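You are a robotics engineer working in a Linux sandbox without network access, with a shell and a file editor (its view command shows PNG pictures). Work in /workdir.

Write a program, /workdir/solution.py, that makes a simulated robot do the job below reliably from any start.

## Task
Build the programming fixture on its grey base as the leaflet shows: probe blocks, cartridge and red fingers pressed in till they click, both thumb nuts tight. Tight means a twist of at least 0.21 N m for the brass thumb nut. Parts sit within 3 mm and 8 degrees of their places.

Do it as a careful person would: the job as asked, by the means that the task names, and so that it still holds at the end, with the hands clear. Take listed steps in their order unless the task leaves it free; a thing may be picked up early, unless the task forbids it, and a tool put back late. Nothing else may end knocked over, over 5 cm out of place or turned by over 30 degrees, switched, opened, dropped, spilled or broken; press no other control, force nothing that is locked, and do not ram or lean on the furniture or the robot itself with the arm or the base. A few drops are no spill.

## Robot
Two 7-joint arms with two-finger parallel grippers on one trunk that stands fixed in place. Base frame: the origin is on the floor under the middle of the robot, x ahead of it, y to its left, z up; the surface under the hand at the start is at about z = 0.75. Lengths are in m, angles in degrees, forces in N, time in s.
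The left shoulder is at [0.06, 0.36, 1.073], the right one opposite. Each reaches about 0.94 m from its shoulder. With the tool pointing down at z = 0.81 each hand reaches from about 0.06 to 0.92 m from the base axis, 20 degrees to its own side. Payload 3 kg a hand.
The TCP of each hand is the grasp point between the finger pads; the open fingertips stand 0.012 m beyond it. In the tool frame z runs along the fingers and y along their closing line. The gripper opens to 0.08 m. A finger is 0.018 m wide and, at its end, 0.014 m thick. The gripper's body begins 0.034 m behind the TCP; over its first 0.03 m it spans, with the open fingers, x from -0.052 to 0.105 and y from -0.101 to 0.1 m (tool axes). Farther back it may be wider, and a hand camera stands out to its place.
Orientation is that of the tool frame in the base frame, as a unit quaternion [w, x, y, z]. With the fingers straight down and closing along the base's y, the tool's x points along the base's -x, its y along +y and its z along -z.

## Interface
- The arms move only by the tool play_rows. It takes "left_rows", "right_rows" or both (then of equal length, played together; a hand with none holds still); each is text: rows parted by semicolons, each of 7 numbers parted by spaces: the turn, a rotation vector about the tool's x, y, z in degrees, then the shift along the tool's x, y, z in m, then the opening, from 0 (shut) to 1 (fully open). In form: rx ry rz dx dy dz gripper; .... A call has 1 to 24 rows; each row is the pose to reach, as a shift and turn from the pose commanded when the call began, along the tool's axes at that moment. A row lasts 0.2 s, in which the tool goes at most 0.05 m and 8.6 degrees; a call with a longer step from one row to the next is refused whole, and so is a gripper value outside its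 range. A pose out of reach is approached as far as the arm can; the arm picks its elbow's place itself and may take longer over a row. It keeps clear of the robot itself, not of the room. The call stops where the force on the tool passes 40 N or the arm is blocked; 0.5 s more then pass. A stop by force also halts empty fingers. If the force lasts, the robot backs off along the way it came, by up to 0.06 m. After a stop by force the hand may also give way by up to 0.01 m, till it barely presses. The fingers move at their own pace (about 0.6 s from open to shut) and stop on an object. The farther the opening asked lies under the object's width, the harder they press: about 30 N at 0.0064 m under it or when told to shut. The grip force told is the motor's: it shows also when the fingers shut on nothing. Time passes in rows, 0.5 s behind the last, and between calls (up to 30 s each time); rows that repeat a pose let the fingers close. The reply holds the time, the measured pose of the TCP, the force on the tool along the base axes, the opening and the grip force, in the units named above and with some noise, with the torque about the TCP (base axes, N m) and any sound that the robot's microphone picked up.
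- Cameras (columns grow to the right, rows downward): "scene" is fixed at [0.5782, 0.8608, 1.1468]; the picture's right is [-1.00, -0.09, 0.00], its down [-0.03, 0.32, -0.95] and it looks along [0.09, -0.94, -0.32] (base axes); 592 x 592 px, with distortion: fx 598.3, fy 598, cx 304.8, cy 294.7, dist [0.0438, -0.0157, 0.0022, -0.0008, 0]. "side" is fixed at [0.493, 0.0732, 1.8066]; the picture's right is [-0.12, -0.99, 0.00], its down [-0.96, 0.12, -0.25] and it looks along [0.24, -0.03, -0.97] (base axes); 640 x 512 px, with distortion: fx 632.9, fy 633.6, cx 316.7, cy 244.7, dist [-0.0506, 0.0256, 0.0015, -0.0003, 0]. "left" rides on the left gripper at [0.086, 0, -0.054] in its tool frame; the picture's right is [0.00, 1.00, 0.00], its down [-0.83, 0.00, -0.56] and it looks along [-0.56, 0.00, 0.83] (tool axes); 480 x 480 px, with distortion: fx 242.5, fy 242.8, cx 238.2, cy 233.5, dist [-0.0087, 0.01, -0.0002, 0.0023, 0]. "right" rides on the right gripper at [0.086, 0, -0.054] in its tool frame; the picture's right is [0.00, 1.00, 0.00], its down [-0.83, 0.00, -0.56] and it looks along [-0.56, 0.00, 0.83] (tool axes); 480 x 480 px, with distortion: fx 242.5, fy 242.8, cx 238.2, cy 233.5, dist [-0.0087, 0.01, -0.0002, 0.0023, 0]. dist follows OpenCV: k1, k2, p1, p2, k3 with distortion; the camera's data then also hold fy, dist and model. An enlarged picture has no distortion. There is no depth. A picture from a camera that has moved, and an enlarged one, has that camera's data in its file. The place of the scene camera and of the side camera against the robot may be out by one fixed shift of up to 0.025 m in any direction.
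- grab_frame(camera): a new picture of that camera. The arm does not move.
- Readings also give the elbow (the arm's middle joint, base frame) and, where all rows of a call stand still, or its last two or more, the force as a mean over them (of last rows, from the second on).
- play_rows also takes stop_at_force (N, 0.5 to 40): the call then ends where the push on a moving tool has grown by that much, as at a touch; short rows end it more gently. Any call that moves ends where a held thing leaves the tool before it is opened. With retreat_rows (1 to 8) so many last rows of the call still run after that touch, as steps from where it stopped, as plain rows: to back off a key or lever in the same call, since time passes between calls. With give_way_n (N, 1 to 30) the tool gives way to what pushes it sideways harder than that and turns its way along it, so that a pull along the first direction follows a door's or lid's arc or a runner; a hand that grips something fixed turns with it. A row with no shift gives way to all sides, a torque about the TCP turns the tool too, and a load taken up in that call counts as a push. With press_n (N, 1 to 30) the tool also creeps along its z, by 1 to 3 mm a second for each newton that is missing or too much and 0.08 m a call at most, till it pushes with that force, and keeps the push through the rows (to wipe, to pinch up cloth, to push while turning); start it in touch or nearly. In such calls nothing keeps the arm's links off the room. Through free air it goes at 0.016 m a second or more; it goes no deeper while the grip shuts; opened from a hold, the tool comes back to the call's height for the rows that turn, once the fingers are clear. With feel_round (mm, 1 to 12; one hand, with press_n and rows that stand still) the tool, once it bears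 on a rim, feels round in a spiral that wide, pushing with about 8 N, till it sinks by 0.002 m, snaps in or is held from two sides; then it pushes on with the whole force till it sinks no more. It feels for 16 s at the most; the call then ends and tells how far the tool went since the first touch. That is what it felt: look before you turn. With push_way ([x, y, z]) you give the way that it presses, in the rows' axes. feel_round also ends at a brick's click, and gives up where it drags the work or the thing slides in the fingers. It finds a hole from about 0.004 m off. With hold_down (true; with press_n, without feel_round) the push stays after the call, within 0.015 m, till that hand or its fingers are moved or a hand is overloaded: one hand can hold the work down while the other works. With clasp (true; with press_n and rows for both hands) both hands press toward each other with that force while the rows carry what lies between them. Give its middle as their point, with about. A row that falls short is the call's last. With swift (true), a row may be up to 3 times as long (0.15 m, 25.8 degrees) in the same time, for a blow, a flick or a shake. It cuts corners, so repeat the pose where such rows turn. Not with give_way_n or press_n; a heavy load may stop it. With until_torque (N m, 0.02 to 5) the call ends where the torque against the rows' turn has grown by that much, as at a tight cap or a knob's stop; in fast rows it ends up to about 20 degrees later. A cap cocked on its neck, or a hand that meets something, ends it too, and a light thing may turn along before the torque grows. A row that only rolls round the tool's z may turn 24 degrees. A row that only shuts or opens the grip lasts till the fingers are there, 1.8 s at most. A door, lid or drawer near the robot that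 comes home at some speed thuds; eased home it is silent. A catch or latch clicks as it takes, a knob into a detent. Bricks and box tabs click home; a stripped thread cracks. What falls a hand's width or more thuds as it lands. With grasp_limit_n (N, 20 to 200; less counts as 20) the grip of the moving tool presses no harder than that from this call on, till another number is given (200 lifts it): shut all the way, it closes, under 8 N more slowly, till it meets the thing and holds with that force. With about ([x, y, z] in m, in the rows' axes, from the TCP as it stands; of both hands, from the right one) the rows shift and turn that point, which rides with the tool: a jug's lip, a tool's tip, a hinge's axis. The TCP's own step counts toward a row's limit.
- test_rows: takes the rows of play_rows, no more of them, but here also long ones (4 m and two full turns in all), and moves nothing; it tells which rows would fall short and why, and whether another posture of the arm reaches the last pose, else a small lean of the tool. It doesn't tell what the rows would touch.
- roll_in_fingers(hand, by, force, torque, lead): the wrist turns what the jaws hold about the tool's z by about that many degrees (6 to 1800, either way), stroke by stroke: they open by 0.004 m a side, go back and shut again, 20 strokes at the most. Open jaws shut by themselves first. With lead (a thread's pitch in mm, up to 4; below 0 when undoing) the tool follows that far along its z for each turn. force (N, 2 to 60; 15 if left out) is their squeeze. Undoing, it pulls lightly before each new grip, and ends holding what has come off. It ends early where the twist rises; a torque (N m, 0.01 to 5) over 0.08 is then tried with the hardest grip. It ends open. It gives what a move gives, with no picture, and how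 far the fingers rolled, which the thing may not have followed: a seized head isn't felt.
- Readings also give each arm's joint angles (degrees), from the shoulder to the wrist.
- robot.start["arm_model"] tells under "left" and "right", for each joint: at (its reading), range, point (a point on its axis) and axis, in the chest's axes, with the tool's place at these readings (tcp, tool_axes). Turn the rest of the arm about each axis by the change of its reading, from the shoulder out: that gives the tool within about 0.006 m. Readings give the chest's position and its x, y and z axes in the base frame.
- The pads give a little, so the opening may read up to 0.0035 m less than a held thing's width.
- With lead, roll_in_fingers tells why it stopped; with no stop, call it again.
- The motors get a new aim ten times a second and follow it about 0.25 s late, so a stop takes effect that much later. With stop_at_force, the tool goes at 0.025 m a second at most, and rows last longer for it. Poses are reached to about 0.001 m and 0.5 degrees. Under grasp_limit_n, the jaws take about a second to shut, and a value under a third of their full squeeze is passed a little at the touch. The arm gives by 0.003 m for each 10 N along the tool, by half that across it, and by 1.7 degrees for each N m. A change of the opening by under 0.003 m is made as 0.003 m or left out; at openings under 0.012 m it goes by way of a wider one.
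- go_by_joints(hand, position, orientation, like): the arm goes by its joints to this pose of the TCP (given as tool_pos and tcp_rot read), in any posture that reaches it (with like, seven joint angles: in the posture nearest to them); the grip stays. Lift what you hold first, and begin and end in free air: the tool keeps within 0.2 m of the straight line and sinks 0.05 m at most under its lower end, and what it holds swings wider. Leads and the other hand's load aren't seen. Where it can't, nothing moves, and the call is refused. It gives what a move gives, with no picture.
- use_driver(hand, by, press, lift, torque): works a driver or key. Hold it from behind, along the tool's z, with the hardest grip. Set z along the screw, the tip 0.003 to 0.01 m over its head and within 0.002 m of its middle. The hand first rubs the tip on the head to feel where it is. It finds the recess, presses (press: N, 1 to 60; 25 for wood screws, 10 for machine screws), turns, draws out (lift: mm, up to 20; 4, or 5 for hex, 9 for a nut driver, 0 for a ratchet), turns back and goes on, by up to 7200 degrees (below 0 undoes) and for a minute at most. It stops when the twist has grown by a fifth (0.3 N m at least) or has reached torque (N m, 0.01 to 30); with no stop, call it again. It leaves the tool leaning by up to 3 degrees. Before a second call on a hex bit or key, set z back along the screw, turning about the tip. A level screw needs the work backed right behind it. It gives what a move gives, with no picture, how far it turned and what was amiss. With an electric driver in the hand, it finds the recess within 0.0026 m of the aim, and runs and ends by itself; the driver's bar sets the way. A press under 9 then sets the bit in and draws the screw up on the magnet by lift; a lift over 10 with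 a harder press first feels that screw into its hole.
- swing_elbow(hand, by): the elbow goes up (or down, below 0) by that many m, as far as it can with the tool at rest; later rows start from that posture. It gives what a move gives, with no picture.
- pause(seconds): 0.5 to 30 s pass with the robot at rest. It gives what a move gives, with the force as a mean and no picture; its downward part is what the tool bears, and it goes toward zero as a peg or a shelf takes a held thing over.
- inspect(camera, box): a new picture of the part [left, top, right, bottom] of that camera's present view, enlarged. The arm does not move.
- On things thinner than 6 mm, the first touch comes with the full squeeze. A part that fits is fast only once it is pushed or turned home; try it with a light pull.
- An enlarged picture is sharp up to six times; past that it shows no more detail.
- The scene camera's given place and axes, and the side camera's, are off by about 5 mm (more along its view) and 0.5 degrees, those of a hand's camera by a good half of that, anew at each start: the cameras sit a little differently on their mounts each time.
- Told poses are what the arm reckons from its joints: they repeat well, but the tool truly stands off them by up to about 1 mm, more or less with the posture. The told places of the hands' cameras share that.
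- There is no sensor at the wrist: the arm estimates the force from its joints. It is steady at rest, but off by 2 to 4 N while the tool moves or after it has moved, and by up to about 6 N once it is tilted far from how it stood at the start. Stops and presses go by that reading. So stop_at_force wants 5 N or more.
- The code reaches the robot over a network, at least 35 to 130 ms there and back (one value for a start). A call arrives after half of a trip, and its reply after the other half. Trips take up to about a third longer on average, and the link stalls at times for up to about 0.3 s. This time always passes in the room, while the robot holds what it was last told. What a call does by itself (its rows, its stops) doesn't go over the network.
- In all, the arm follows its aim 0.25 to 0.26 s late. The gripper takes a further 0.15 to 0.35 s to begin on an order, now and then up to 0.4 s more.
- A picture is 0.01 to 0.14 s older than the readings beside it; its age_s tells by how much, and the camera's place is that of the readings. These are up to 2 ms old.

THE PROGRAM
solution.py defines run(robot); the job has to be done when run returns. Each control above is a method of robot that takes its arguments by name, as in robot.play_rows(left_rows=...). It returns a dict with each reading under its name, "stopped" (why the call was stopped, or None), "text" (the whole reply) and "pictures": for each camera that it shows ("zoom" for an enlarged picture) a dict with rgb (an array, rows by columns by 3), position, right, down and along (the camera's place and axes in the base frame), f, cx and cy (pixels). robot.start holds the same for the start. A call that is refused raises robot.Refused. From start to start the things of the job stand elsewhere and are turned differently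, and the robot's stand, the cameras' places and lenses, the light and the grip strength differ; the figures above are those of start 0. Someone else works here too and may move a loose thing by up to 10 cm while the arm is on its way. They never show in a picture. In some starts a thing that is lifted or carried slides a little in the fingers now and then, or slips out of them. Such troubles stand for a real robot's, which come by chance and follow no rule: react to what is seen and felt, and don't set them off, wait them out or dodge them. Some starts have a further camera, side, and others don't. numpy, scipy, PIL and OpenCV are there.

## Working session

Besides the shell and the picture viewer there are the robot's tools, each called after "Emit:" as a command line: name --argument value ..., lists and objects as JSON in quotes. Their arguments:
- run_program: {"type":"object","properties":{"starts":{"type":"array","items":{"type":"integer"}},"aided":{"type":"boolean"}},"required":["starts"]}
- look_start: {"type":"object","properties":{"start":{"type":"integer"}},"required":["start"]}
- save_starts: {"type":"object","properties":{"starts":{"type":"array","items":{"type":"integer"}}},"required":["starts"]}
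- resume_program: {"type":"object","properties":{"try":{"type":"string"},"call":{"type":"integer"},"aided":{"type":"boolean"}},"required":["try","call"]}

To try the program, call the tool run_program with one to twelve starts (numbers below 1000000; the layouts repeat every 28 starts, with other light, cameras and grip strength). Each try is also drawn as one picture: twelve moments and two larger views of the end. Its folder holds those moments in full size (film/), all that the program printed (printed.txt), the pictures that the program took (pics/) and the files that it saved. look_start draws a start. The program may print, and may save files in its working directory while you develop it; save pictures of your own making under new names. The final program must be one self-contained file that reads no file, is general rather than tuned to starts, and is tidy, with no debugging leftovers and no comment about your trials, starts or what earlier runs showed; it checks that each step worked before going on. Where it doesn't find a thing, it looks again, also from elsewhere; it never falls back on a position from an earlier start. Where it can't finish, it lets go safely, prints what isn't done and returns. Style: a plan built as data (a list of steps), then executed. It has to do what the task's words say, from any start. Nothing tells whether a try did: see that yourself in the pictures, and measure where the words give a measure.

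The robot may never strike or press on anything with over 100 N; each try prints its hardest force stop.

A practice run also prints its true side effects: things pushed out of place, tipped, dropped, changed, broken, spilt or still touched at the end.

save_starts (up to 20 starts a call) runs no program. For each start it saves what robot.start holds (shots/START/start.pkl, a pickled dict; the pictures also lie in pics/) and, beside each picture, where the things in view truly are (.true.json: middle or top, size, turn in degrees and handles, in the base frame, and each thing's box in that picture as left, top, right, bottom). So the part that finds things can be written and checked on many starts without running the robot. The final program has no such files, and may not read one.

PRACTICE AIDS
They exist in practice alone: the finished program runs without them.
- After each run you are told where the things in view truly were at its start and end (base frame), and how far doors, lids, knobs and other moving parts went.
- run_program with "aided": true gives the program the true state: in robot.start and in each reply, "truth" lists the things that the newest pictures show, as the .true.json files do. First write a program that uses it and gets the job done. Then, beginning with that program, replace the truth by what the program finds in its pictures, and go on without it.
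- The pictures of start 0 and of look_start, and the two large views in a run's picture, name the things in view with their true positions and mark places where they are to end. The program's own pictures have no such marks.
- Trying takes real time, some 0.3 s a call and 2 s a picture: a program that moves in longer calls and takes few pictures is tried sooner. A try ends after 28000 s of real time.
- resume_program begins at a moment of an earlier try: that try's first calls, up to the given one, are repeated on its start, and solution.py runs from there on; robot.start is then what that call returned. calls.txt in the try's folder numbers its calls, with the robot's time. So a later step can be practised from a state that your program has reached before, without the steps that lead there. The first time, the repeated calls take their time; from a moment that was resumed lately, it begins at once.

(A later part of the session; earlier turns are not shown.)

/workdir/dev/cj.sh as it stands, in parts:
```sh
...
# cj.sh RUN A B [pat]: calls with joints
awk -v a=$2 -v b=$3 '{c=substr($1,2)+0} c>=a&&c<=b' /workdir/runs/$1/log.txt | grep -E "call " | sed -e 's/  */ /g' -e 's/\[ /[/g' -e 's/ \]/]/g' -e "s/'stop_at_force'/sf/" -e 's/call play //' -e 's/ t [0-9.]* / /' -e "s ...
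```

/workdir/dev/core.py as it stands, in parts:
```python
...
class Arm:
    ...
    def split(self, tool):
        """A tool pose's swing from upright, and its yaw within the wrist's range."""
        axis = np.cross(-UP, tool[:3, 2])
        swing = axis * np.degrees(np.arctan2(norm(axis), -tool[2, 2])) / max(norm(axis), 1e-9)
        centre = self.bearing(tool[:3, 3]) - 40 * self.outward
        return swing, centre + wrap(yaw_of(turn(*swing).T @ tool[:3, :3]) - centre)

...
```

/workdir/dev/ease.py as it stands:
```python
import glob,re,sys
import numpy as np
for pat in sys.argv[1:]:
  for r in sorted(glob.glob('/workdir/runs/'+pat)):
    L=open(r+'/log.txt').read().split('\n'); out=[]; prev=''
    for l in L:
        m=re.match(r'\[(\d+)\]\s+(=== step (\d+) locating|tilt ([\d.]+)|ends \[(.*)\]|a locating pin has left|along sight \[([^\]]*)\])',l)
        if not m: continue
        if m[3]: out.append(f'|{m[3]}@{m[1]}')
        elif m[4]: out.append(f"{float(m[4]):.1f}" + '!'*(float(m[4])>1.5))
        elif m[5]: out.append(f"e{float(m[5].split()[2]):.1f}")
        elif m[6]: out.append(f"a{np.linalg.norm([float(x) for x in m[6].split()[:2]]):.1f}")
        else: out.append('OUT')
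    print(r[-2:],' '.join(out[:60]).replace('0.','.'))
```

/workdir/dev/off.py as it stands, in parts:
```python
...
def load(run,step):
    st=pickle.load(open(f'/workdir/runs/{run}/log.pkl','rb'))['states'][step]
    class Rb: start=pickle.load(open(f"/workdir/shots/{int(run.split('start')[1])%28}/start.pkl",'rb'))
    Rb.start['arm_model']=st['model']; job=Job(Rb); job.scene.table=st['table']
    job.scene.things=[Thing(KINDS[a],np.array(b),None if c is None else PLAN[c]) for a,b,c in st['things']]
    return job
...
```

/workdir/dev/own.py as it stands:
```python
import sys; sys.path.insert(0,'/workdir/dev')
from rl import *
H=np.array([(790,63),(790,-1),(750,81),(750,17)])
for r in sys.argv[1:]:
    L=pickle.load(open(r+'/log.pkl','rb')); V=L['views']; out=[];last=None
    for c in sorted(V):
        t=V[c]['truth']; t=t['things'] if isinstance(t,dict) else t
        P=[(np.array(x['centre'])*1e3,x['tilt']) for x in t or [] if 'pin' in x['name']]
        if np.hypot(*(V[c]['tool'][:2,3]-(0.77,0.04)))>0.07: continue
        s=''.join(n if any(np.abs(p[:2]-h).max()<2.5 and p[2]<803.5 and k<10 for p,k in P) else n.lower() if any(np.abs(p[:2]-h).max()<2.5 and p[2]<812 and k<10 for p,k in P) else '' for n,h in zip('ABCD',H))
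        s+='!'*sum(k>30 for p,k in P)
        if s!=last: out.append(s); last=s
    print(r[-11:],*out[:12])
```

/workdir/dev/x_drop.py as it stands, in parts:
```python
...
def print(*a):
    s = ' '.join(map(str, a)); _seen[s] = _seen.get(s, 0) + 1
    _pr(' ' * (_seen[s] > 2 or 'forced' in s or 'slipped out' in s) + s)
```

Emit:
run_program --starts '[48,49,50,51,52,53,54,55,56,57]' --aided true

```text
start 48: the program ran to its end; ended at 1825 s after 1508 calls; force stops 0; side effects: none; picture: runs/044_start48/film.png
truly, at the start (base frame, m): cream nest plate middle [0.649, 0.386, 0.769], turned -89.0 degrees; orange pressure bar middle [0.754, 0.387, 0.77], turned -89.0 degrees; short white sleeve middle [0.843, 0.466, 0.761], turned -89.0 degrees; long black sleeve middle [0.843, 0.414, 0.766], turned -89.0 degrees; short white sleeve middle [0.844, 0.362, 0.761], turned -89.0 degrees; long black sleeve middle [0.844, 0.31, 0.766], turned -89.0 degrees; steel locating pin middle [0.886, -0.17, 0.782], turned -104.0 degrees; steel locating pin middle [0.877, -0.209, 0.782], turned -104.0 degrees; steel locating pin middle [0.867, -0.248, 0.782], turned -104.0 degrees; steel locating pin middle [0.857, -0.286, 0.782], turned -104.0 degrees; brown probe block middle [0.665, -0.096, 0.762], turned -75.0 degrees; red pressure finger middle [0.847, -0.325, 0.773], turned -104.0 degrees; brass thumb nut middle [0.566, -0.149, 0.757], turned -92.0 degrees; brown probe block middle [0.652, -0.172, 0.762], turned -76.0 degrees; red pressure finger middle [0.838, -0.364, 0.773], turned -104.0 degrees; brass thumb nut middle [0.574, -0.264, 0.757], turned -92.0 degrees
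truly, at the end (base frame, m): cream nest plate middle [0.77, 0.04, 0.797], turned 90.0 degrees; orange pressure bar middle [0.77, 0.039, 0.828], turned 90.0 degrees; short white sleeve middle [0.77, -0.042, 0.787], turned -116.0 degrees; long black sleeve middle [0.769, 0.122, 0.812], turned -118.0 degrees; short white sleeve middle [0.77, 0.122, 0.787], turned -94.0 degrees; long black sleeve middle [0.769, -0.042, 0.812], turned -82.0 degrees; steel locating pin middle [0.79, 0.062, 0.802], turned -110.0 degrees; steel locating pin middle [0.75, 0.08, 0.802], turned -106.0 degrees; steel locating pin middle [0.79, -0.001, 0.802], turned -157.0 degrees; steel locating pin middle [0.75, 0.017, 0.802], turned -116.0 degrees; brown probe block middle [0.77, 0.072, 0.792], turned -90.0 degrees; red pressure finger middle [0.77, 0.007, 0.825], turned -115.0 degrees; brass thumb nut middle [0.77, 0.122, 0.839], turned -72.0 degrees; brown probe block middle [0.77, 0.008, 0.792], turned -90.0 degrees; red pressure finger middle [0.77, 0.071, 0.825], turned -34.0 degrees; brass thumb nut middle [0.77, -0.042, 0.839], turned -79.0 degrees
[669] DROP black sleeve [769. -42. 884.]
[797] no hand can bring the black sleeve to its place
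[873] no hand can bring the black sleeve to its place
[952] the right arm stopped: stopped in row 5 (right hand): the held thing left the tool; the commanded pose is now the measured one
[1146] DROP thumb nut [ 566. -149.  860.]
[1276] DROP thumb nut [ 573. -265.  876.]
[1450] DROP red finger [ 835. -366.  900.]
real 1629

start 49: the program ran to its end; ended at 1088 s after 1002 calls; force stops 0; side effects: none; picture: runs/044_start49/film.png
truly, at the start (base frame, m): cream nest plate middle [0.653, 0.387, 0.769], turned -117.0 degrees; orange pressure bar middle [0.747, 0.34, 0.77], turned -117.0 degrees; short white sleeve middle [0.862, 0.369, 0.761], turned -117.0 degrees; long black sleeve middle [0.839, 0.322, 0.766], turned -117.0 degrees; short white sleeve middle [0.815, 0.276, 0.761], turned -117.0 degrees; long black sleeve middle [0.792, 0.23, 0.766], turned -117.0 degrees; steel locating pin middle [0.854, -0.197, 0.782], turned -94.0 degrees; steel locating pin middle [0.851, -0.237, 0.782], turned -94.0 degrees; steel locating pin middle [0.848, -0.277, 0.782], turned -94.0 degrees; steel locating pin middle [0.846, -0.317, 0.782], turned -94.0 degrees; brown probe block middle [0.678, -0.174, 0.762], turned -77.0 degrees; red pressure finger middle [0.843, -0.357, 0.773], turned -94.0 degrees; brass thumb nut middle [0.621, -0.186, 0.757], turned -80.0 degrees; brown probe block middle [0.689, -0.231, 0.762], turned -107.0 degrees; red pressure finger middle [0.84, -0.397, 0.773], turned -94.0 degrees; brass thumb nut middle [0.572, -0.18, 0.757], turned -93.0 degrees
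truly, at the end (base frame, m): cream nest plate middle [0.771, 0.039, 0.797], turned 90.0 degrees; orange pressure bar middle [0.747, 0.34, 0.77], turned -117.0 degrees; short white sleeve middle [0.77, 0.121, 0.787], turned -125.0 degrees; long black sleeve middle [0.887, -0.027, 0.758], turned 78.0 degrees; short white sleeve middle [0.77, -0.042, 0.787], turned -166.0 degrees; long black sleeve middle [0.77, 0.122, 0.812], turned -159.0 degrees; steel locating pin middle [0.753, 0.082, 0.806], turned -170.0 degrees; steel locating pin middle [0.691, 0.003, 0.76], turned -119.0 degrees; steel locating pin middle [0.972, 0.145, 0.754], turned 28.0 degrees; steel locating pin middle [0.804, -0.005, 0.79], turned -43.0 degrees; brown probe block middle [0.77, 0.072, 0.792], turned -90.0 degrees; red pressure finger middle [0.843, -0.357, 0.773], turned -94.0 degrees; brass thumb nut middle [0.621, -0.186, 0.757], turned -80.0 degrees; brown probe block middle [0.77, 0.008, 0.792], turned -90.0 degrees; red pressure finger middle [0.84, -0.397, 0.773], turned -94.0 degrees; brass thumb nut middle [0.572, -0.18, 0.757], turned -93.0 degrees
[229] DROP cartridge [ 683. -296.  828.]
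[332] DROP white sleeve [770. 122. 878.]
[945] DROP black sleeve [782.  25. 886.]
[973] no hand can bring the black sleeve to its place
[982] no hand can bring the black sleeve to its place
[999] the rest cannot be built without the black sleeve
[1002] not done: black sleeve at (82, 0, 50) mm on the grey base
[1002] not done: pressure bar at (0, 0, 74) mm on the grey base
[1002] not done: thumb nut at (-82, 0, 82) mm on the grey base
[1002] not done: thumb nut at (82, 0, 82) mm on the grey base
[1002] not done: red finger at (-32, 0, -17) mm on the pressure bar
[1002] not done: red finger at (32, 0, -17) mm on the pressure bar
real 969

start 50: the program ran to its end; ended at 2338 s after 2291 calls; force stops 0; side effects: none; picture: runs/044_start50/film.png
truly, at the start (base frame, m): cream nest plate middle [0.593, 0.334, 0.769], turned -91.0 degrees; orange pressure bar middle [0.698, 0.331, 0.77], turned -91.0 degrees; short white sleeve middle [0.79, 0.407, 0.761], turned -91.0 degrees; long black sleeve middle [0.789, 0.355, 0.766], turned -91.0 degrees; short white sleeve middle [0.788, 0.303, 0.761], turned -91.0 degrees; long black sleeve middle [0.787, 0.251, 0.766], turned -91.0 degrees; steel locating pin middle [0.852, -0.153, 0.782], turned -89.0 degrees; steel locating pin middle [0.853, -0.193, 0.782], turned -89.0 degrees; steel locating pin middle [0.854, -0.233, 0.782], turned -89.0 degrees; steel locating pin middle [0.855, -0.273, 0.782], turned -89.0 degrees; brown probe block middle [0.762, -0.158, 0.762], turned -70.0 degrees; red pressure finger middle [0.856, -0.313, 0.773], turned -89.0 degrees; brass thumb nut middle [0.657, -0.129, 0.757], turned -84.0 degrees; brown probe block middle [0.758, -0.213, 0.762], turned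 -93.0 degrees; red pressure finger middle [0.857, -0.353, 0.773], turned -89.0 degrees; brass thumb nut middle [0.657, -0.265, 0.757], turned -77.0 degrees
truly, at the end (base frame, m): cream nest plate middle [0.77, 0.039, 0.797], turned -90.0 degrees; orange pressure bar middle [0.769, 0.039, 0.828], turned -90.0 degrees; short white sleeve middle [0.77, -0.042, 0.787], turned -70.0 degrees; long black sleeve middle [0.77, 0.122, 0.812], turned -112.0 degrees; short white sleeve middle [0.77, 0.122, 0.787], turned -111.0 degrees; long black sleeve middle [0.769, -0.042, 0.812], turned -109.0 degrees; steel locating pin middle [0.965, -0.045, 0.755], turned -97.0 degrees; steel locating pin middle [0.791, -0.002, 0.802], turned 92.0 degrees; steel locating pin middle [0.751, 0.081, 0.802], turned -104.0 degrees; brown probe block middle [0.77, 0.008, 0.792], turned 90.0 degrees; red pressure finger middle [0.769, 0.007, 0.825], turned 27.0 degrees; brass thumb nut middle [0.77, 0.122, 0.839], turned -67.0 degrees; brown probe block middle [0.77, 0.072, 0.792], turned -90.0 degrees; red pressure finger middle [0.77, 0.071, 0.825], turned -43.0 degrees; brass thumb nut middle [0.77, -0.042, 0.839], turned -88.0 degrees; green firmware cartridge middle [0.818, 0.04, 0.795], turned -90.0 degrees
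[219] DROP probe block [ 761. -158.  880.]
[294] the right arm stopped: stopped in row 11 (right hand): the held thing left the tool; the commanded pose is now the measured one
[359] DROP white sleeve [788. 303. 877.]
[433] DROP white sleeve [779. 165. 877.]
[715] a locating pin has left its hole
[716] a locating pin has left its hole
[1019] the fingers missed the locating pin
[1323] no locating pin is to be found
[1369] the locating pin is no longer where it was
[1499] no hand can bring the locating pin to its place
[1611] no hand can bring the locating pin to its place
[1857] the thumb nut is no longer where it was
[1883] the right arm stopped: stopped in row 4 (right hand): the held thing left the tool; the commanded pose is now the measured one
[2023] DROP red finger [ 825. -186.  909.]
[2291] not done: locating pin at (23, -20, -2) mm on the nest plate
real 1953

start 51: the program ran to its end; ended at 946 s after 901 calls; force stops 0; side effects: none; picture: runs/044_start51/film.png
truly, at the start (base frame, m): cream nest plate middle [0.665, 0.364, 0.769], turned -116.0 degrees; orange pressure bar middle [0.759, 0.318, 0.77], turned -116.0 degrees; short white sleeve middle [0.874, 0.35, 0.761], turned -116.0 degrees; long black sleeve middle [0.852, 0.303, 0.766], turned -116.0 degrees; short white sleeve middle [0.829, 0.256, 0.761], turned -116.0 degrees; long black sleeve middle [0.807, 0.209, 0.766], turned -116.0 degrees; steel locating pin middle [0.81, -0.161, 0.782], turned -76.0 degrees; steel locating pin middle [0.819, -0.2, 0.782], turned -76.0 degrees; steel locating pin middle [0.828, -0.239, 0.782], turned -76.0 degrees; steel locating pin middle [0.838, -0.278, 0.782], turned -76.0 degrees; brown probe block middle [0.726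, -0.123, 0.762], turned -71.0 degrees; red pressure finger middle [0.847, -0.316, 0.773], turned -76.0 degrees; brass thumb nut middle [0.656, -0.14, 0.757], turned -75.0 degrees; brown probe block middle [0.706, -0.25, 0.762], turned -72.0 degrees; red pressure finger middle [0.856, -0.355, 0.773], turned -76.0 degrees; brass thumb nut middle [0.584, -0.272, 0.757], turned -72.0 degrees
truly, at the end (base frame, m): cream nest plate middle [0.665, 0.364, 0.769], turned -116.0 degrees; orange pressure bar middle [0.759, 0.318, 0.77], turned -116.0 degrees; short white sleeve middle [0.77, 0.122, 0.787], turned -127.0 degrees; long black sleeve middle [0.852, 0.303, 0.766], turned -116.0 degrees; short white sleeve middle [0.91, 0.198, 0.757], turned 173.0 degrees; long black sleeve middle [0.807, 0.209, 0.766], turned -116.0 degrees; steel locating pin middle [0.81, -0.161, 0.782], turned -76.0 degrees; steel locating pin middle [0.819, -0.2, 0.782], turned -76.0 degrees; steel locating pin middle [0.828, -0.239, 0.782], turned -76.0 degrees; steel locating pin middle [0.838, -0.278, 0.782], turned -76.0 degrees; brown probe block middle [0.77, 0.072, 0.792], turned -90.0 degrees; red pressure finger middle [0.847, -0.316, 0.773], turned -76.0 degrees; brass thumb nut middle [0.656, -0.14, 0.757], turned -75.0 degrees; brown probe block middle [0.77, 0.008, 0.792], turned 90.0 degrees; red pressure finger middle [0.856, -0.355, 0.773], turned -76.0 degrees; brass thumb nut middle [0.584, -0.272, 0.757], turned -72.0 degrees
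[342] DROP white sleeve [828. 258. 856.]
[423] no hand can bring the white sleeve to its place
[670] no hand can bring the white sleeve to its place
[899] the rest cannot be built without the white sleeve
[901] not done: white sleeve at (82, 0, 30) mm on the grey base
[901] not done: nest plate at (0, 0, 44) mm on the grey base
[901] not done: locating pin at (-23, 20, -2) mm on the nest plate
[901] not done: locating pin at (41, 20, -2) mm on the nest plate
[901] not done: locating pin at (-41, -20, -2) mm on the nest plate
[901] not done: locating pin at (23, -20, -2) mm on the nest plate
[901] not done: black sleeve at (-82, 0, 50) mm on the grey base
[901] not done: black sleeve at (82, 0, 50) mm on the grey base
[901] not done: pressure bar at (0, 0, 74) mm on the grey base
[901] not done: thumb nut at (-82, 0, 82) mm on the grey base
[901] not done: thumb nut at (82, 0, 82) mm on the grey base
[901] not done: red finger at (-32, 0, -17) mm on the pressure bar
[901] not done: red finger at (32, 0, -17) mm on the pressure bar
real 1013

start 52: the program ran to its end; ended at 1651 s after 1352 calls; force stops 0; side effects: none; picture: runs/044_start52/film.png
truly, at the start (base frame, m): cream nest plate middle [0.642, 0.369, 0.769], turned -99.0 degrees; orange pressure bar middle [0.746, 0.353, 0.77], turned -99.0 degrees; short white sleeve middle [0.847, 0.416, 0.761], turned -99.0 degrees; long black sleeve middle [0.839, 0.365, 0.766], turned -99.0 degrees; short white sleeve middle [0.831, 0.313, 0.761], turned -99.0 degrees; long black sleeve middle [0.823, 0.262, 0.766], turned -99.0 degrees; steel locating pin middle [0.823, -0.178, 0.782], turned -89.0 degrees; steel locating pin middle [0.824, -0.218, 0.782], turned -89.0 degrees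; steel locating pin middle [0.825, -0.258, 0.782], turned -89.0 degrees; steel locating pin middle [0.826, -0.298, 0.782], turned -89.0 degrees; brown probe block middle [0.66, -0.166, 0.762], turned -74.0 degrees; red pressure finger middle [0.827, -0.338, 0.773], turned -89.0 degrees; brass thumb nut middle [0.636, -0.107, 0.757], turned -117.0 degrees; brown probe block middle [0.745, -0.219, 0.762], turned -120.0 degrees; red pressure finger middle [0.828, -0.378, 0.773], turned -89.0 degrees; brass thumb nut middle [0.619, -0.226, 0.757], turned -102.0 degrees
truly, at the end (base frame, m): cream nest plate middle [0.77, 0.04, 0.797], turned 90.0 degrees; orange pressure bar middle [0.77, 0.04, 0.828], turned 90.0 degrees; short white sleeve middle [0.77, -0.042, 0.787], turned -125.0 degrees; long black sleeve middle [0.77, -0.042, 0.812], turned -75.0 degrees; short white sleeve middle [0.77, 0.122, 0.787], turned -128.0 degrees; long black sleeve middle [0.77, 0.122, 0.812], turned -113.0 degrees; steel locating pin middle [0.79, -0.001, 0.802], turned -145.0 degrees; steel locating pin middle [0.751, 0.017, 0.802], turned -112.0 degrees; steel locating pin middle [0.751, 0.081, 0.802], turned -100.0 degrees; steel locating pin middle [0.791, 0.062, 0.802], turned -81.0 degrees; brown probe block middle [0.77, 0.072, 0.792], turned -90.0 degrees; red pressure finger middle [0.77, 0.072, 0.825], turned -62.0 degrees; brass thumb nut middle [0.77, 0.122, 0.839], turned -91.0 degrees; brown probe block middle [0.77, 0.008, 0.792], turned -90.0 degrees; red pressure finger middle [0.77, 0.008, 0.825], turned -18.0 degrees; brass thumb nut middle [0.77, -0.042, 0.839], turned -178.0 degrees
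[148] DROP probe block [ 687. -106.  872.]
[247] the right arm stopped: stopped in row 2 (right hand): the held thing left the tool; the commanded pose is now the measured one
[275] DROP cartridge [644. -25. 827.]
[751] DROP black sleeve [837. 363. 825.]
[1125] DROP thumb nut [747. -68. 877.]
real 1370

start 53: the program ran to its end; ended at 1459 s after 1187 calls; force stops 0; side effects: none; picture: runs/044_start53/film.png
truly, at the start (base frame, m): cream nest plate middle [0.655, 0.367, 0.769], turned -79.0 degrees; orange pressure bar middle [0.758, 0.387, 0.77], turned -79.0 degrees; short white sleeve middle [0.831, 0.481, 0.761], turned -79.0 degrees; long black sleeve middle [0.842, 0.43, 0.766], turned -79.0 degrees; short white sleeve middle [0.852, 0.379, 0.761], turned -79.0 degrees; long black sleeve middle [0.862, 0.328, 0.766], turned -79.0 degrees; steel locating pin middle [0.829, -0.162, 0.782], turned -99.0 degrees; steel locating pin middle [0.822, -0.202, 0.782], turned -99.0 degrees; steel locating pin middle [0.816, -0.241, 0.782], turned -99.0 degrees; steel locating pin middle [0.809, -0.281, 0.782], turned -99.0 degrees; brown probe block middle [0.706, -0.159, 0.762], turned -64.0 degrees; red pressure finger middle [0.803, -0.32, 0.773], turned -99.0 degrees; brass thumb nut middle [0.616, -0.15, 0.757], turned -111.0 degrees; brown probe block middle [0.626, -0.219, 0.762], turned -68.0 degrees; red pressure finger middle [0.796, -0.36, 0.773], turned -99.0 degrees; brass thumb nut middle [0.666, -0.285, 0.757], turned -73.0 degrees
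truly, at the end (base frame, m): cream nest plate middle [0.77, 0.04, 0.797], turned -90.0 degrees; orange pressure bar middle [0.77, 0.039, 0.828], turned -90.0 degrees; short white sleeve middle [0.77, 0.122, 0.787], turned -99.0 degrees; long black sleeve middle [0.771, -0.042, 0.812], turned -70.0 degrees; short white sleeve middle [0.77, -0.042, 0.787], turned -109.0 degrees; long black sleeve middle [0.77, 0.122, 0.812], turned -93.0 degrees; steel locating pin middle [0.75, 0.081, 0.802], turned -98.0 degrees; steel locating pin middle [0.79, -0.001, 0.802], turned -142.0 degrees; steel locating pin middle [0.79, 0.062, 0.802], turned -88.0 degrees; steel locating pin middle [0.75, 0.017, 0.802], turned -114.0 degrees; brown probe block middle [0.77, 0.008, 0.792], turned 90.0 degrees; red pressure finger middle [0.77, 0.071, 0.825], turned -103.0 degrees; brass thumb nut middle [0.77, 0.122, 0.839], turned -83.0 degrees; brown probe block middle [0.77, 0.072, 0.792], turned -90.0 degrees; red pressure finger middle [0.77, 0.007, 0.825], turned -75.0 degrees; brass thumb nut middle [0.77, -0.042, 0.839], turned -73.0 degrees
[182] DROP probe block [ 705. -157.  847.]
[666] DROP black sleeve [785. 184. 884.]
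[839] DROP thumb nut [ 617. -150.  774.]
[843] the thumb nut is stuck
[1127] DROP red finger [ 795. -360.  809.]
real 1273

start 54: the program ran to its end; ended at 1753 s after 1461 calls; force stops 0; side effects: none; picture: runs/044_start54/film.png
truly, at the start (base frame, m): cream nest plate middle [0.64, 0.386, 0.769], turned -92.0 degrees; orange pressure bar middle [0.745, 0.381, 0.77], turned -92.0 degrees; short white sleeve middle [0.838, 0.456, 0.761], turned -92.0 degrees; long black sleeve middle [0.836, 0.404, 0.766], turned -92.0 degrees; short white sleeve middle [0.834, 0.352, 0.761], turned -92.0 degrees; long black sleeve middle [0.832, 0.3, 0.766], turned -92.0 degrees; steel locating pin middle [0.85, -0.114, 0.782], turned -100.0 degrees; steel locating pin middle [0.843, -0.153, 0.782], turned -100.0 degrees; steel locating pin middle [0.836, -0.192, 0.782], turned -100.0 degrees; steel locating pin middle [0.829, -0.232, 0.782], turned -100.0 degrees; brown probe block middle [0.711, -0.189, 0.762], turned -85.0 degrees; red pressure finger middle [0.822, -0.271, 0.773], turned -100.0 degrees; brass thumb nut middle [0.608, -0.074, 0.757], turned -56.0 degrees; brown probe block middle [0.688, -0.271, 0.762], turned -130.0 degrees; red pressure finger middle [0.815, -0.311, 0.773], turned -100.0 degrees; brass thumb nut middle [0.618, -0.193, 0.757], turned -110.0 degrees
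truly, at the end (base frame, m): cream nest plate middle [0.769, 0.039, 0.797], turned 90.0 degrees; orange pressure bar middle [0.77, 0.04, 0.828], turned 90.0 degrees; short white sleeve middle [0.77, -0.042, 0.787], turned -143.0 degrees; long black sleeve middle [0.77, -0.042, 0.812], turned -118.0 degrees; short white sleeve middle [0.77, 0.122, 0.787], turned -91.0 degrees; long black sleeve middle [0.77, 0.122, 0.812], turned -107.0 degrees; steel locating pin middle [0.789, -0.002, 0.802], turned 107.0 degrees; steel locating pin middle [0.789, 0.062, 0.802], turned -111.0 degrees; steel locating pin middle [0.749, 0.016, 0.802], turned -120.0 degrees; steel locating pin middle [0.75, 0.08, 0.802], turned -80.0 degrees; brown probe block middle [0.77, 0.072, 0.792], turned -90.0 degrees; red pressure finger middle [0.771, 0.008, 0.825], turned -103.0 degrees; brass thumb nut middle [0.77, 0.122, 0.839], turned -45.0 degrees; brown probe block middle [0.77, 0.008, 0.792], turned -89.0 degrees; red pressure finger middle [0.77, 0.072, 0.825], turned -83.0 degrees; brass thumb nut middle [0.77, -0.042, 0.839], turned -118.0 degrees
[385] DROP white sleeve [823. 356. 879.]
[569] DROP locating pin [747.  80. 885.]
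[683] DROP locating pin [806. -38. 886.]
[1162] DROP thumb nut [608. -74. 773.]
[1166] the thumb nut is stuck
real 1451

start 55: the program ran to its end; ended at 1670 s after 1313 calls; force stops 0; side effects: none; picture: runs/044_start55/film.png
truly, at the start (base frame, m): cream nest plate middle [0.666, 0.348, 0.769], turned -65.0 degrees; orange pressure bar middle [0.761, 0.392, 0.77], turned -65.0 degrees; short white sleeve middle [0.811, 0.5, 0.761], turned -65.0 degrees; long black sleeve middle [0.833, 0.453, 0.766], turned -65.0 degrees; short white sleeve middle [0.854, 0.406, 0.761], turned -65.0 degrees; long black sleeve middle [0.876, 0.359, 0.766], turned -65.0 degrees; steel locating pin middle [0.839, -0.124, 0.782], turned -83.0 degrees; steel locating pin middle [0.843, -0.164, 0.782], turned -83.0 degrees; steel locating pin middle [0.848, -0.203, 0.782], turned -83.0 degrees; steel locating pin middle [0.853, -0.243, 0.782], turned -83.0 degrees; brown probe block middle [0.726, -0.112, 0.762], turned -86.0 degrees; red pressure finger middle [0.858, -0.283, 0.773], turned -83.0 degrees; brass thumb nut middle [0.678, -0.11, 0.757], turned -51.0 degrees; brown probe block middle [0.708, -0.202, 0.762], turned -64.0 degrees; red pressure finger middle [0.862, -0.322, 0.773], turned -83.0 degrees; brass thumb nut middle [0.603, -0.173, 0.757], turned -78.0 degrees
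truly, at the end (base frame, m): cream nest plate middle [0.77, 0.039, 0.797], turned -90.0 degrees; orange pressure bar middle [0.77, 0.039, 0.828], turned -90.0 degrees; short white sleeve middle [0.77, 0.122, 0.787], turned -111.0 degrees; long black sleeve middle [0.77, 0.122, 0.812], turned -85.0 degrees; short white sleeve middle [0.77, -0.042, 0.787], turned -101.0 degrees; long black sleeve middle [0.77, -0.042, 0.812], turned -96.0 degrees; steel locating pin middle [0.75, 0.016, 0.802], turned -104.0 degrees; steel locating pin middle [0.75, 0.08, 0.802], turned -95.0 degrees; steel locating pin middle [0.789, -0.002, 0.802], turned -133.0 degrees; brown probe block middle [0.77, 0.008, 0.792], turned -90.0 degrees; red pressure finger middle [0.77, 0.007, 0.825], turned -39.0 degrees; brass thumb nut middle [0.77, -0.042, 0.839], turned -59.0 degrees; brown probe block middle [0.77, 0.072, 0.792], turned -90.0 degrees; red pressure finger middle [0.77, 0.071, 0.825], turned -17.0 degrees; brass thumb nut middle [0.77, 0.122, 0.839], turned -48.0 degrees; green firmware cartridge middle [0.818, 0.04, 0.795], turned -90.0 degrees
[214] DROP probe block [ 727. -114.  830.]
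[282] DROP cartridge [817.  39. 892.]
[665] DROP locating pin [ 849. -244.  885.]
[842] DROP black sleeve [800. 288. 884.]
real 1340

start 56: the program ran to its end; ended at 870 s after 826 calls; force stops 0; side effects: none; picture: runs/044_start56/film.png
truly, at the start (base frame, m): cream nest plate middle [0.658, 0.295, 0.769], turned -85.0 degrees; orange pressure bar middle [0.763, 0.304, 0.77], turned -85.0 degrees; short white sleeve middle [0.846, 0.39, 0.761], turned -85.0 degrees; long black sleeve middle [0.85, 0.338, 0.766], turned -85.0 degrees; short white sleeve middle [0.855, 0.286, 0.761], turned -85.0 degrees; long black sleeve middle [0.859, 0.234, 0.766], turned -85.0 degrees; steel locating pin middle [0.838, -0.173, 0.782], turned -100.0 degrees; steel locating pin middle [0.831, -0.213, 0.782], turned -100.0 degrees; steel locating pin middle [0.824, -0.252, 0.782], turned -100.0 degrees; steel locating pin middle [0.818, -0.292, 0.782], turned -100.0 degrees; brown probe block middle [0.708, -0.126, 0.762], turned -48.0 degrees; red pressure finger middle [0.811, -0.331, 0.773], turned -100.0 degrees; brass thumb nut middle [0.675, -0.188, 0.757], turned -70.0 degrees; brown probe block middle [0.62, -0.127, 0.762], turned -121.0 degrees; red pressure finger middle [0.804, -0.371, 0.773], turned -100.0 degrees; brass thumb nut middle [0.617, -0.253, 0.757], turned -76.0 degrees
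truly, at the end (base frame, m): cream nest plate middle [0.658, 0.295, 0.769], turned -85.0 degrees; orange pressure bar middle [0.763, 0.304, 0.77], turned -85.0 degrees; short white sleeve middle [0.77, 0.122, 0.787], turned -108.0 degrees; long black sleeve middle [0.85, 0.338, 0.766], turned -85.0 degrees; short white sleeve middle [0.829, 0.189, 0.758], turned 171.0 degrees; long black sleeve middle [0.859, 0.234, 0.766], turned -85.0 degrees; steel locating pin middle [0.838, -0.173, 0.782], turned -100.0 degrees; steel locating pin middle [0.831, -0.213, 0.782], turned -100.0 degrees; steel locating pin middle [0.824, -0.252, 0.782], turned -100.0 degrees; steel locating pin middle [0.818, -0.292, 0.782], turned -100.0 degrees; brown probe block middle [0.77, 0.008, 0.792], turned -90.0 degrees; red pressure finger middle [0.811, -0.331, 0.773], turned -100.0 degrees; brass thumb nut middle [0.675, -0.188, 0.757], turned -70.0 degrees; brown probe block middle [0.77, 0.072, 0.792], turned -90.0 degrees; red pressure finger middle [0.804, -0.371, 0.773], turned -100.0 degrees; brass thumb nut middle [0.617, -0.253, 0.757], turned -76.0 degrees
[183] DROP probe block [ 708. -128.  847.]
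[383] DROP white sleeve [820. 154. 877.]
[461] no hand can bring the white sleeve to its place
[603] the white sleeve is no longer where it was
[692] no hand can bring the white sleeve to its place
[824] the rest cannot be built without the white sleeve
[826] not done: white sleeve at (82, 0, 30) mm on the grey base
[826] not done: nest plate at (0, 0, 44) mm on the grey base
[826] not done: locating pin at (-23, 20, -2) mm on the nest plate
[826] not done: locating pin at (41, 20, -2) mm on the nest plate
[826] not done: locating pin at (-41, -20, -2) mm on the nest plate
[826] not done: locating pin at (23, -20, -2) mm on the nest plate
[826] not done: black sleeve at (-82, 0, 50) mm on the grey base
[826] not done: black sleeve at (82, 0, 50) mm on the grey base
[826] not done: pressure bar at (0, 0, 74) mm on the grey base
[826] not done: thumb nut at (-82, 0, 82) mm on the grey base
[826] not done: thumb nut at (82, 0, 82) mm on the grey base
[826] not done: red finger at (-32, 0, -17) mm on the pressure bar
[826] not done: red finger at (32, 0, -17) mm on the pressure bar
real 997

start 57: the program ran to its end; ended at 2922 s after 3490 calls; force stops 1, the hardest at 44 N; side effects: none; picture: runs/044_start57/film.png
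truly, at the start (base frame, m): cream nest plate middle [0.645, 0.384, 0.769], turned -98.0 degrees; orange pressure bar middle [0.749, 0.369, 0.77], turned -98.0 degrees; short white sleeve middle [0.849, 0.434, 0.761], turned -98.0 degrees; long black sleeve middle [0.841, 0.382, 0.766], turned -98.0 degrees; short white sleeve middle [0.834, 0.331, 0.761], turned -98.0 degrees; long black sleeve middle [0.827, 0.279, 0.766], turned -98.0 degrees; steel locating pin middle [0.876, -0.206, 0.782], turned -104.0 degrees; steel locating pin middle [0.866, -0.245, 0.782], turned -104.0 degrees; steel locating pin middle [0.856, -0.284, 0.782], turned -104.0 degrees; steel locating pin middle [0.846, -0.323, 0.782], turned -104.0 degrees; brown probe block middle [0.719, -0.175, 0.762], turned -61.0 degrees; red pressure finger middle [0.837, -0.362, 0.773], turned -104.0 degrees; brass thumb nut middle [0.643, -0.109, 0.757], turned -117.0 degrees; brown probe block middle [0.746, -0.286, 0.762], turned -97.0 degrees; red pressure finger middle [0.827, -0.401, 0.773], turned -104.0 degrees; brass thumb nut middle [0.641, -0.172, 0.757], turned -118.0 degrees
truly, at the end (base frame, m): cream nest plate middle [0.77, 0.04, 0.797], turned 90.0 degrees; orange pressure bar middle [0.77, 0.039, 0.828], turned 90.0 degrees; short white sleeve middle [0.77, -0.042, 0.787], turned -135.0 degrees; long black sleeve middle [0.77, -0.042, 0.812], turned -126.0 degrees; short white sleeve middle [0.77, 0.122, 0.787], turned -114.0 degrees; long black sleeve middle [0.77, 0.122, 0.812], turned -117.0 degrees; steel locating pin middle [0.75, 0.018, 0.802], turned 14.0 degrees; steel locating pin middle [0.804, -0.011, 0.785], turned -168.0 degrees; steel locating pin middle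 [0.751, 0.081, 0.802], turned -12.0 degrees; steel locating pin middle [0.79, -0.001, 0.802], turned 97.0 degrees; brown probe block middle [0.77, 0.008, 0.792], turned 90.0 degrees; red pressure finger middle [0.77, 0.007, 0.825], turned -99.0 degrees; brass thumb nut middle [0.77, 0.122, 0.839], turned -98.0 degrees; brown probe block middle [0.77, 0.072, 0.793], turned -90.0 degrees; red pressure finger middle [0.77, 0.071, 0.825], turned -114.0 degrees; brass thumb nut middle [0.77, -0.042, 0.839], turned -121.0 degrees
[144] DROP probe block [ 715. -189.  827.]
[441] the left arm stopped: stopped in row 5 (left hand): the held thing left the tool; the commanded pose is now the measured one
[641] DROP locating pin [788.  -1. 885.]
[811] a locating pin has left its hole
[813] a locating pin has left its hole
[1375] no hand can bring the locating pin to its place
[1514] the locating pin has turned too far in the fingers
[1647] the locating pin has turned too far in the fingers
[1838] no hand can bring the locating pin to its place
[3087] DROP pressure bar [759. 220. 874.]
[3114] the left arm stopped: stopped in row 6 (left hand): the held thing left the tool; the commanded pose is now the measured one
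[3398] DROP red finger [ 833. -364.  829.]
[3490] not done: locating pin at (23, -20, -2) mm on the nest plate
real 2912
```

```bash
cd /workdir; python3 dev/ease.py '044_*' | cut -c1-260; awk '{c=substr($1,2)+0} c>=694&&c<=716' runs/044_start50/log.txt | grep -v "fit#.*lies_level" | sed -e 's/  */ /g' -e "s/'stop_at_force'/sf/" -e 's/ j4.* j7 [-0-9.]*//' | cut -c1-170
```

```text
48 |6@400 .2 a.4 e.7 .3 |7@452 .3 a.1 e.4 .4 |8@499 .1 a.3 e1.0 .2 |9@548 .1 a.2 e.9 .1
49 |6@672 .2 a.1 e.3 .3 |7@719 .4 a.2 e.4 .7 |8@773 .1 a.3 e.0 .1 |9@823 .1 a.3 e.2 .0
50 |6@539 .2 a.6 e.3 .1 |7@589 .0 a.1 e.6 .0 |8@648 .5 a.3 e.4 3.0! e.8 .5 OUT OUT |6@717 .2 a.2 e.1 .2 |7@915 .1 a.1 e.1 1.1 |9@1003
51 
52 |6@474 .1 a.3 e1.1 .5 |7@527 .4 a.1 e.8 .3 |8@579 .1 a.1 e.3 .0 |9@627 .0 a.1 e.6 .1
53 |6@437 .1 a.2 e.8 .1 |7@488 .0 a.1 e.6 .1 |8@537 .3 a.4 e1.0 .3 |9@591 .6 a.2 e.6 .2
54 |6@498 .4 a.1 e.7 .4 |7@548 .5 a.0 e1.0 .6 |8@661 .0 a.1 e.7 .0 |9@873 1.5! 12.4! .7 a.4 e.8 .0
55 |6@594 .1 a.5 e.6 .1 |7@645 .1 a.1 e.9 .0 |8@722 .4 a.2 e.5 .4 |9@769 .3 a.3 e.3 .3
56 
57 |6@505 .4 a.3 e.4 .3 |7@566 .4 a.0 e.3 .3 |8@622 .1 a.1 e.7 .3 OUT OUT |6@813 1.8! 1.9! 2.3! .3 a.3 e.8 12.1! e1.1 .3 OUT |7@1146 .4 a.1 e.2 .4 |8@2071 .1 a.3 e.3 .0 |9@2813
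[694] tilt 3.03
[695] call play r 1 {sf: 12} t 796.8 [750.9 81. 816.9] F [-0.9, -0.3, -0.9] o 0.0075 36.4
[696] call play r 1 {sf: 12} t 797.6 [750.9 80.8 818.2] F [-0.1, -0.1, -1.3] o 0.0075 35.5
[697] call play r 1 {sf: 12} t 798.4 [751. 80.1 816.6] F [-0.2, -0.3, -0.5] o 0.0075 35.6
[698] call play r 1 {sf: 12} t 799.2 [751.2 80.9 816.1] F [-0.3, -1.0, 0.7] o 0.0075 36.2
[699] call play r 1 {sf: 12} t 800.0 [751.1 80.8 816.1] F [0.3, -0.4, 0.0] o 0.0075 35.9
[700] call play r 1 {sf: 12} t 800.8 [751. 79.8 815.9] F [0.7, 0.1, -0.7] o 0.0075 35.8
[701] call play r 1 {sf: 12} t 801.6 [751. 79.8 815.8] F [0.8, 0.0, -0.4] o 0.0075 35.9
[702] call play r 1 {sf: 12} t 802.4 [750. 80.9 816.1] F [-0.5, 0.1, 0.9] o 0.0075 36.4
[703] call play r 1 {sf: 12} t 803.2 [750.9 81. 816.1] F [-1.1, 0.2, 0.7] o 0.0075 36.1
[704] call play r 1 {sf: 12} t 804.0 [750.8 79.8 816.4] F [-0.5, 0.5, 0.4] o 0.0075 36.2
[705] call play r 1 {sf: 12} t 804.8 [751. 80.9 816.1] F [-0.7, 0.2, 0.6] o 0.0075 35.2
[706] ends [0.29 0.51 0.76]
[707] tilt 0.45
[708] call play r 3 t 807.9 [751. 80.9 816.2] F [-0.7, 0.4, 0.7] o 0.0146 0.1
[709] call play r 5 t 809.5 [750.5 80.4 861.1] F [0.6, -1.2, 0.3] o 0.0146 0.0
[711] fit#252 sits locating pin 1 q=0.87 [751.74 80.77 802.3 ] yaw -100.29 tilt 0.0 d [-0.37 -0.05 0.16] [ 0.01 -0. -0.01] true-err [ 0.74 -0.23 0.3 ] tilt 0
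[711] sits 0.87 1.51
[712] call play r 1 t 812.0 [750.5 80.7 874. ] F [-1.5, 1.3, 2.0] o 0.08 0.1
[713] call play r 14 t 815.5 [770.9 -10.8 919.7] F [1.0, -1.1, 0.2] o 0.08 0.0
[715] fit#253 sits locating pin 1 q=0.00 [792.16 -0.55 802.14] yaw -140.21 tilt 0.0 d [0.22 0.04 0. ] [ 0. -0. -0.] true-err [ 5.16 -55.55 -1.86] tilt 92
[715] sits 0.0 2.26
[715] a locating pin has left its hole
[716] fit#254 sits locating pin 1 q=0.00 [792.26 65.35 802.15] yaw -79.99 tilt 0.0 d [0.09 0.1 0.01] [-0. 0. -0.] true-err [ 5.26 10.35 -1.85] tilt 92
[716] sits 0.0 3.49
[716] a locating pin has left its hole
```

```bash
cd /workdir; awk '{c=substr($1,2)+0} c>=786&&c<=813' runs/044_start57/log.txt | grep -v "fit#.*lies_level" | sed -e 's/  */ /g' -e "s/'stop_at_force'/sf/" -e 's/ j4.* j7 [-0-9.]*//' | cut -c1-170; python3 dev/own.py runs/044_start5[07]
```

```text
[786] fit#383 aim nest plate 1 q=1.00 [770.23 40.38 797.47] yaw 89.51 tilt 0.0 d [ 0.26 -0.06 0. ] [-0. -0. -0.65] true-err [ 0.23 -0.62 0.47] tilt 0
[787] call play r 3 t 819.4 [789.1 0.3 838.5] F [1.0, -2.0, -0.3] o 0.007 36.1
[789] fit#384 check_load locating pin 1 q=1.00 [789.95 -0.97 822.21] yaw -139.69 tilt 0.2 d [-0. 0. -0.02] [-0. -0. -0.] true-err [-0.05 0.03 1.21] tilt 2
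[789] fit#385 check_load locating pin 1 q=1.00 [790.03 -1.02 822.14] yaw -139.69 tilt 0.2 d [-0.05 0.01 0.11] [-0.05 0.04 0.02] true-err [ 0.03 -0.02 1.14] tilt 2
[790] call play r 1 {sf: 12} t 821.6 [789.2 0.3 830.1] F [0.5, -2.0, -0.1] o 0.007 36.0
[791] call play r 1 {sf: 12} t 822.3 [789.1 0.9 827.2] F [-0.2, -1.1, -0.4] o 0.007 36.3
[792] call play r 1 {sf: 12} t 823.1 [789.1 1. 827.4] F [-0.1, -1.0, -0.5] o 0.007 35.9
[793] call play r 1 {sf: 12} t 823.9 [789.1 -0.4 827.5] F [-0.2, -0.8, -1.2] o 0.007 36.1
[794] call play r 1 {sf: 12} t 824.6 [789.2 0.8 828.4] F [-0.2, -0.7, -0.5] o 0.007 36.4
[795] call play r 1 {sf: 12} t 825.4 [789. 0. 828.5] F [-0.1, -0.3, -0.4] o 0.007 35.9
[796] call play r 1 {sf: 12} t 826.2 [788.8 0.3 828. ] F [0.0, -0.5, -0.3] o 0.007 35.8
[797] call play r 4 {sf: 7} t 827.5 [788.8 0.2 822.6] F [0.5, -0.5, -0.2] o 0.007 35.8
[798] fit#386 check_load locating pin 1 q=0.96 [789.53 -1.01 807.43] yaw -139.69 tilt 0.2 d [-0. 0. -0.02] [-0. -0. 0.] true-err [-0.47 -0.01 0.43] tilt 2
[798] fit#387 check_load locating pin 1 q=0.95 [789.55 -1.01 807.38] yaw -139.69 tilt 0.3 d [0.02 0.02 0.07] [-0.02 0.23 0.01] true-err [-0.45 -0.01 0.38] tilt 2
[798] height 5.1 of 5.8 nudge [0. 0. 0.] off [-0.32 -0.18]
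[799] tilt 0.11
[799] along sight [ 0.05 -0.04 -0.03] off [0.1 0.12 5.08]
[800] call play r 1 {sf: 12} t 828.9 [789. 0.3 820.1] F [1.1, -0.5, -0.6] o 0.007 35.8
[801] call play r 1 {sf: 12} t 829.7 [788.8 0.3 818.2] F [0.9, -0.3, 0.3] o 0.0076 36.2
[802] ends [0.05 0.22 0.68]
[803] tilt 0.29
[804] call play r 3 t 832.9 [788.7 0.2 818.1] F [0.9, -0.5, -0.1] o 0.0146 0.1
[805] call play r 5 t 834.5 [788.2 -0.2 862.6] F [-1.2, -1.7, 1.1] o 0.0146 0.0
[807] fit#400 sits locating pin 1 q=0.86 [790. -1.29 802.31] yaw -139.81 tilt 0.0 d [-0.12 0.15 0.04] [-0. 0. 0.02] true-err [ 0. -0.29 0.31] tilt 0
[807] sits 0.86 0.52
[808] call play r 1 t 837.1 [788.3 0.2 876. ] F [-0.1, 0.0, -0.3] o 0.0799 0.2
[809] call play r 20 t 841.8 [770.8 -10.3 920.1] F [-2.2, 1.4, -0.3] o 0.0799 0.0
[811] fit#401 sits locating pin 1 q=0.10 [748.47 81.78 802.28] yaw -100.03 tilt 0.0 d [0.05 0.08 0.01] [-0. -0. -0.] true-err [-14.53 7.78 2.28] tilt 90
[811] sits 0.1 2.25
[811] a locating pin has left its hole
[812] fit#402 sits locating pin 1 q=0.89 [790.27 -1.11 802.26] yaw -139.84 tilt 0.0 d [-0.13 -0.01 -0.01] [ 0.01 -0. 0. ] true-err [ 0.27 -0.11 0.26] tilt 0
[812] sits 0.89 0.51
[813] fit#403 sits locating pin 1 q=0.07 [748.3 18.21 802.28] yaw -100.01 tilt 0.0 d [-0.38 0.01 0.01] [ 0. -0. -0.] true-err [-41.7 19.21 0.28] tilt 0
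[813] sits 0.07 3.0
[813] a locating pin has left its hole
[813] === step 6 locating pin clock 842.8 real 722
044_start50  a A Ab AB ABc ABC C!! aC!! AC!! AC! AbC!
044_start57  d D cD CD !!! b!!! B!!! !!!! !!! d!!! !!!
```

```bash
cd /workdir; cat > dev/pins.py <<'E'
"""pins.py RUN A B: true pins near base per picture"""
import sys,pickle,numpy as np
L=pickle.load(open(f'/workdir/runs/{sys.argv[1]}/log.pkl','rb')); V=L['views']; last=None
for c in sorted(V):
    if int(sys.argv[2])<=c<=int(sys.argv[3]):
        t=V[c]['truth']; t=t['things'] if isinstance(t,dict) else t
        s=' '.join(f"{x['name'].split()[-1][:2]}({','.join(str(round(v*1e3)) for v in x['centre'])})t{x['tilt']}" for x in t if ('pin' in x['name'] or 'plate' in x['name']) and abs(x['centre'][1]-0.04)<0.16)
        if s!=last: print(c,s); last=s
E
python3 dev/pins.py 044_start50 668 716; awk '{c=substr($1,2)+0} c>=680&&c<=694' runs/044_start50/log.txt | grep -v "fit#" | sed -e 's/  */ /g' -e "s/'stop_at_force'/sf/" -e 's/ j4.* j7 [-0-9.]*//' | cut -c1-170; python3 dev/pins.py 044_start57 610 813
```

```text
670 pl(770,39,797)t0 pi(790,-2,802)t0 pi(790,62,802)t0 pi(751,80,859)t1
673 pl(770,39,797)t0 pi(790,-2,802)t0 pi(790,62,802)t0 pi(751,80,822)t1
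685 pl(770,39,797)t0 pi(790,-2,802)t0 pi(790,62,802)t0 pi(751,80,808)t1
694 pl(771,39,797)t3 pi(791,-2,803)t3 pi(790,62,803)t3 pi(751,80,802)t1
707 pl(771,39,797)t0 pi(910,-91,755)t90 pi(787,55,804)t92 pi(751,81,802)t1
711 pl(771,39,797)t0 pi(910,-91,755)t90 pi(787,55,804)t92 pi(751,81,802)t0
[680] call play r 1 {sf: 12} t 783.8 [751.4 80.1 826. ] F [-1.2, -0.1, 0.7] o 0.0075 36.5
[681] call play r 1 {sf: 12} t 784.6 [750. 80.6 825.8] F [-0.2, 0.1, 1.8] o 0.0075 37.0
[682] call play r 1 {sf: 12} t 785.4 [751.1 80.2 825.9] F [0.2, -0.9, 1.2] o 0.0075 35.5
[683] call play r 1 {sf: 12} t 786.2 [751.1 80.2 826. ] F [0.2, -0.9, 1.2] o 0.0075 36.0
[684] call play r 4 {sf: 7} t 787.5 [751. 80.2 821.8] F [-0.3, -0.6, 0.0] o 0.0075 35.8
[685] height 6.2 of 5.8 nudge [0. 0. 0.] off [0.21 0.05]
[686] tilt 0.45
[686] along sight [-0.33 0.01 0.18] off [0.01 0.27 6.37]
[687] call play r 1 {sf: 12} t 789.0 [749.8 79.8 817.6] F [-0.5, -0.3, -0.2] o 0.0075 36.2
[688] call play r 1 {sf: 12} t 789.8 [750.6 79.7 817.8] F [-1.3, -0.5, -0.5] o 0.0075 36.6
[689] call play r 1 {sf: 12} t 790.6 [750.7 79.8 816.6] F [-2.0, -0.6, 0.7] o 0.0075 36.3
[690] call play r 1 {sf: 12} t 792.1 [750.5 79.7 816. ] F [-2.2, -0.6, 3.1] o 0.0075 35.9
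[691] call play r 1 {sf: 12} t 792.9 [750.4 79.7 815.9] F [-1.9, -0.3, 3.1] o 0.0075 35.8
[692] call play r 1 {sf: 12} t 793.8 [750.4 79.8 815.8] F [-2.1, -0.4, 3.2] o 0.0075 36.2
[693] ends [-0.36 -0.23 0.36]
[694] tilt 3.03
613 pl(770,39,797)t0 pi(750,80,802)t0 pi(750,16,802)t0
645 pl(770,41,797)t0 pi(763,74,800)t90 pi(804,-11,785)t90 pi(722,50,785)t90
672 pl(770,41,797)t0 pi(763,74,800)t90 pi(804,-11,785)t90 pi(721,48,785)t89
674 pl(770,41,797)t0 pi(763,74,800)t90 pi(804,-11,785)t90 pi(721,48,800)t89
679 pl(770,41,797)t0 pi(763,74,800)t90 pi(804,-11,785)t90
786 pl(770,41,797)t0 pi(763,74,800)t90 pi(804,-11,785)t90 pi(790,-1,859)t2
789 pl(770,41,797)t0 pi(763,74,800)t90 pi(804,-11,785)t90 pi(790,-1,821)t2
798 pl(770,41,797)t0 pi(763,74,800)t90 pi(804,-11,785)t90 pi(790,-1,807)t2
803 pl(770,41,797)t0 pi(763,74,800)t90 pi(804,-11,785)t90 pi(790,-1,802)t2
807 pl(770,40,797)t0 pi(763,74,800)t90 pi(804,-11,785)t90 pi(790,-1,802)t0
```

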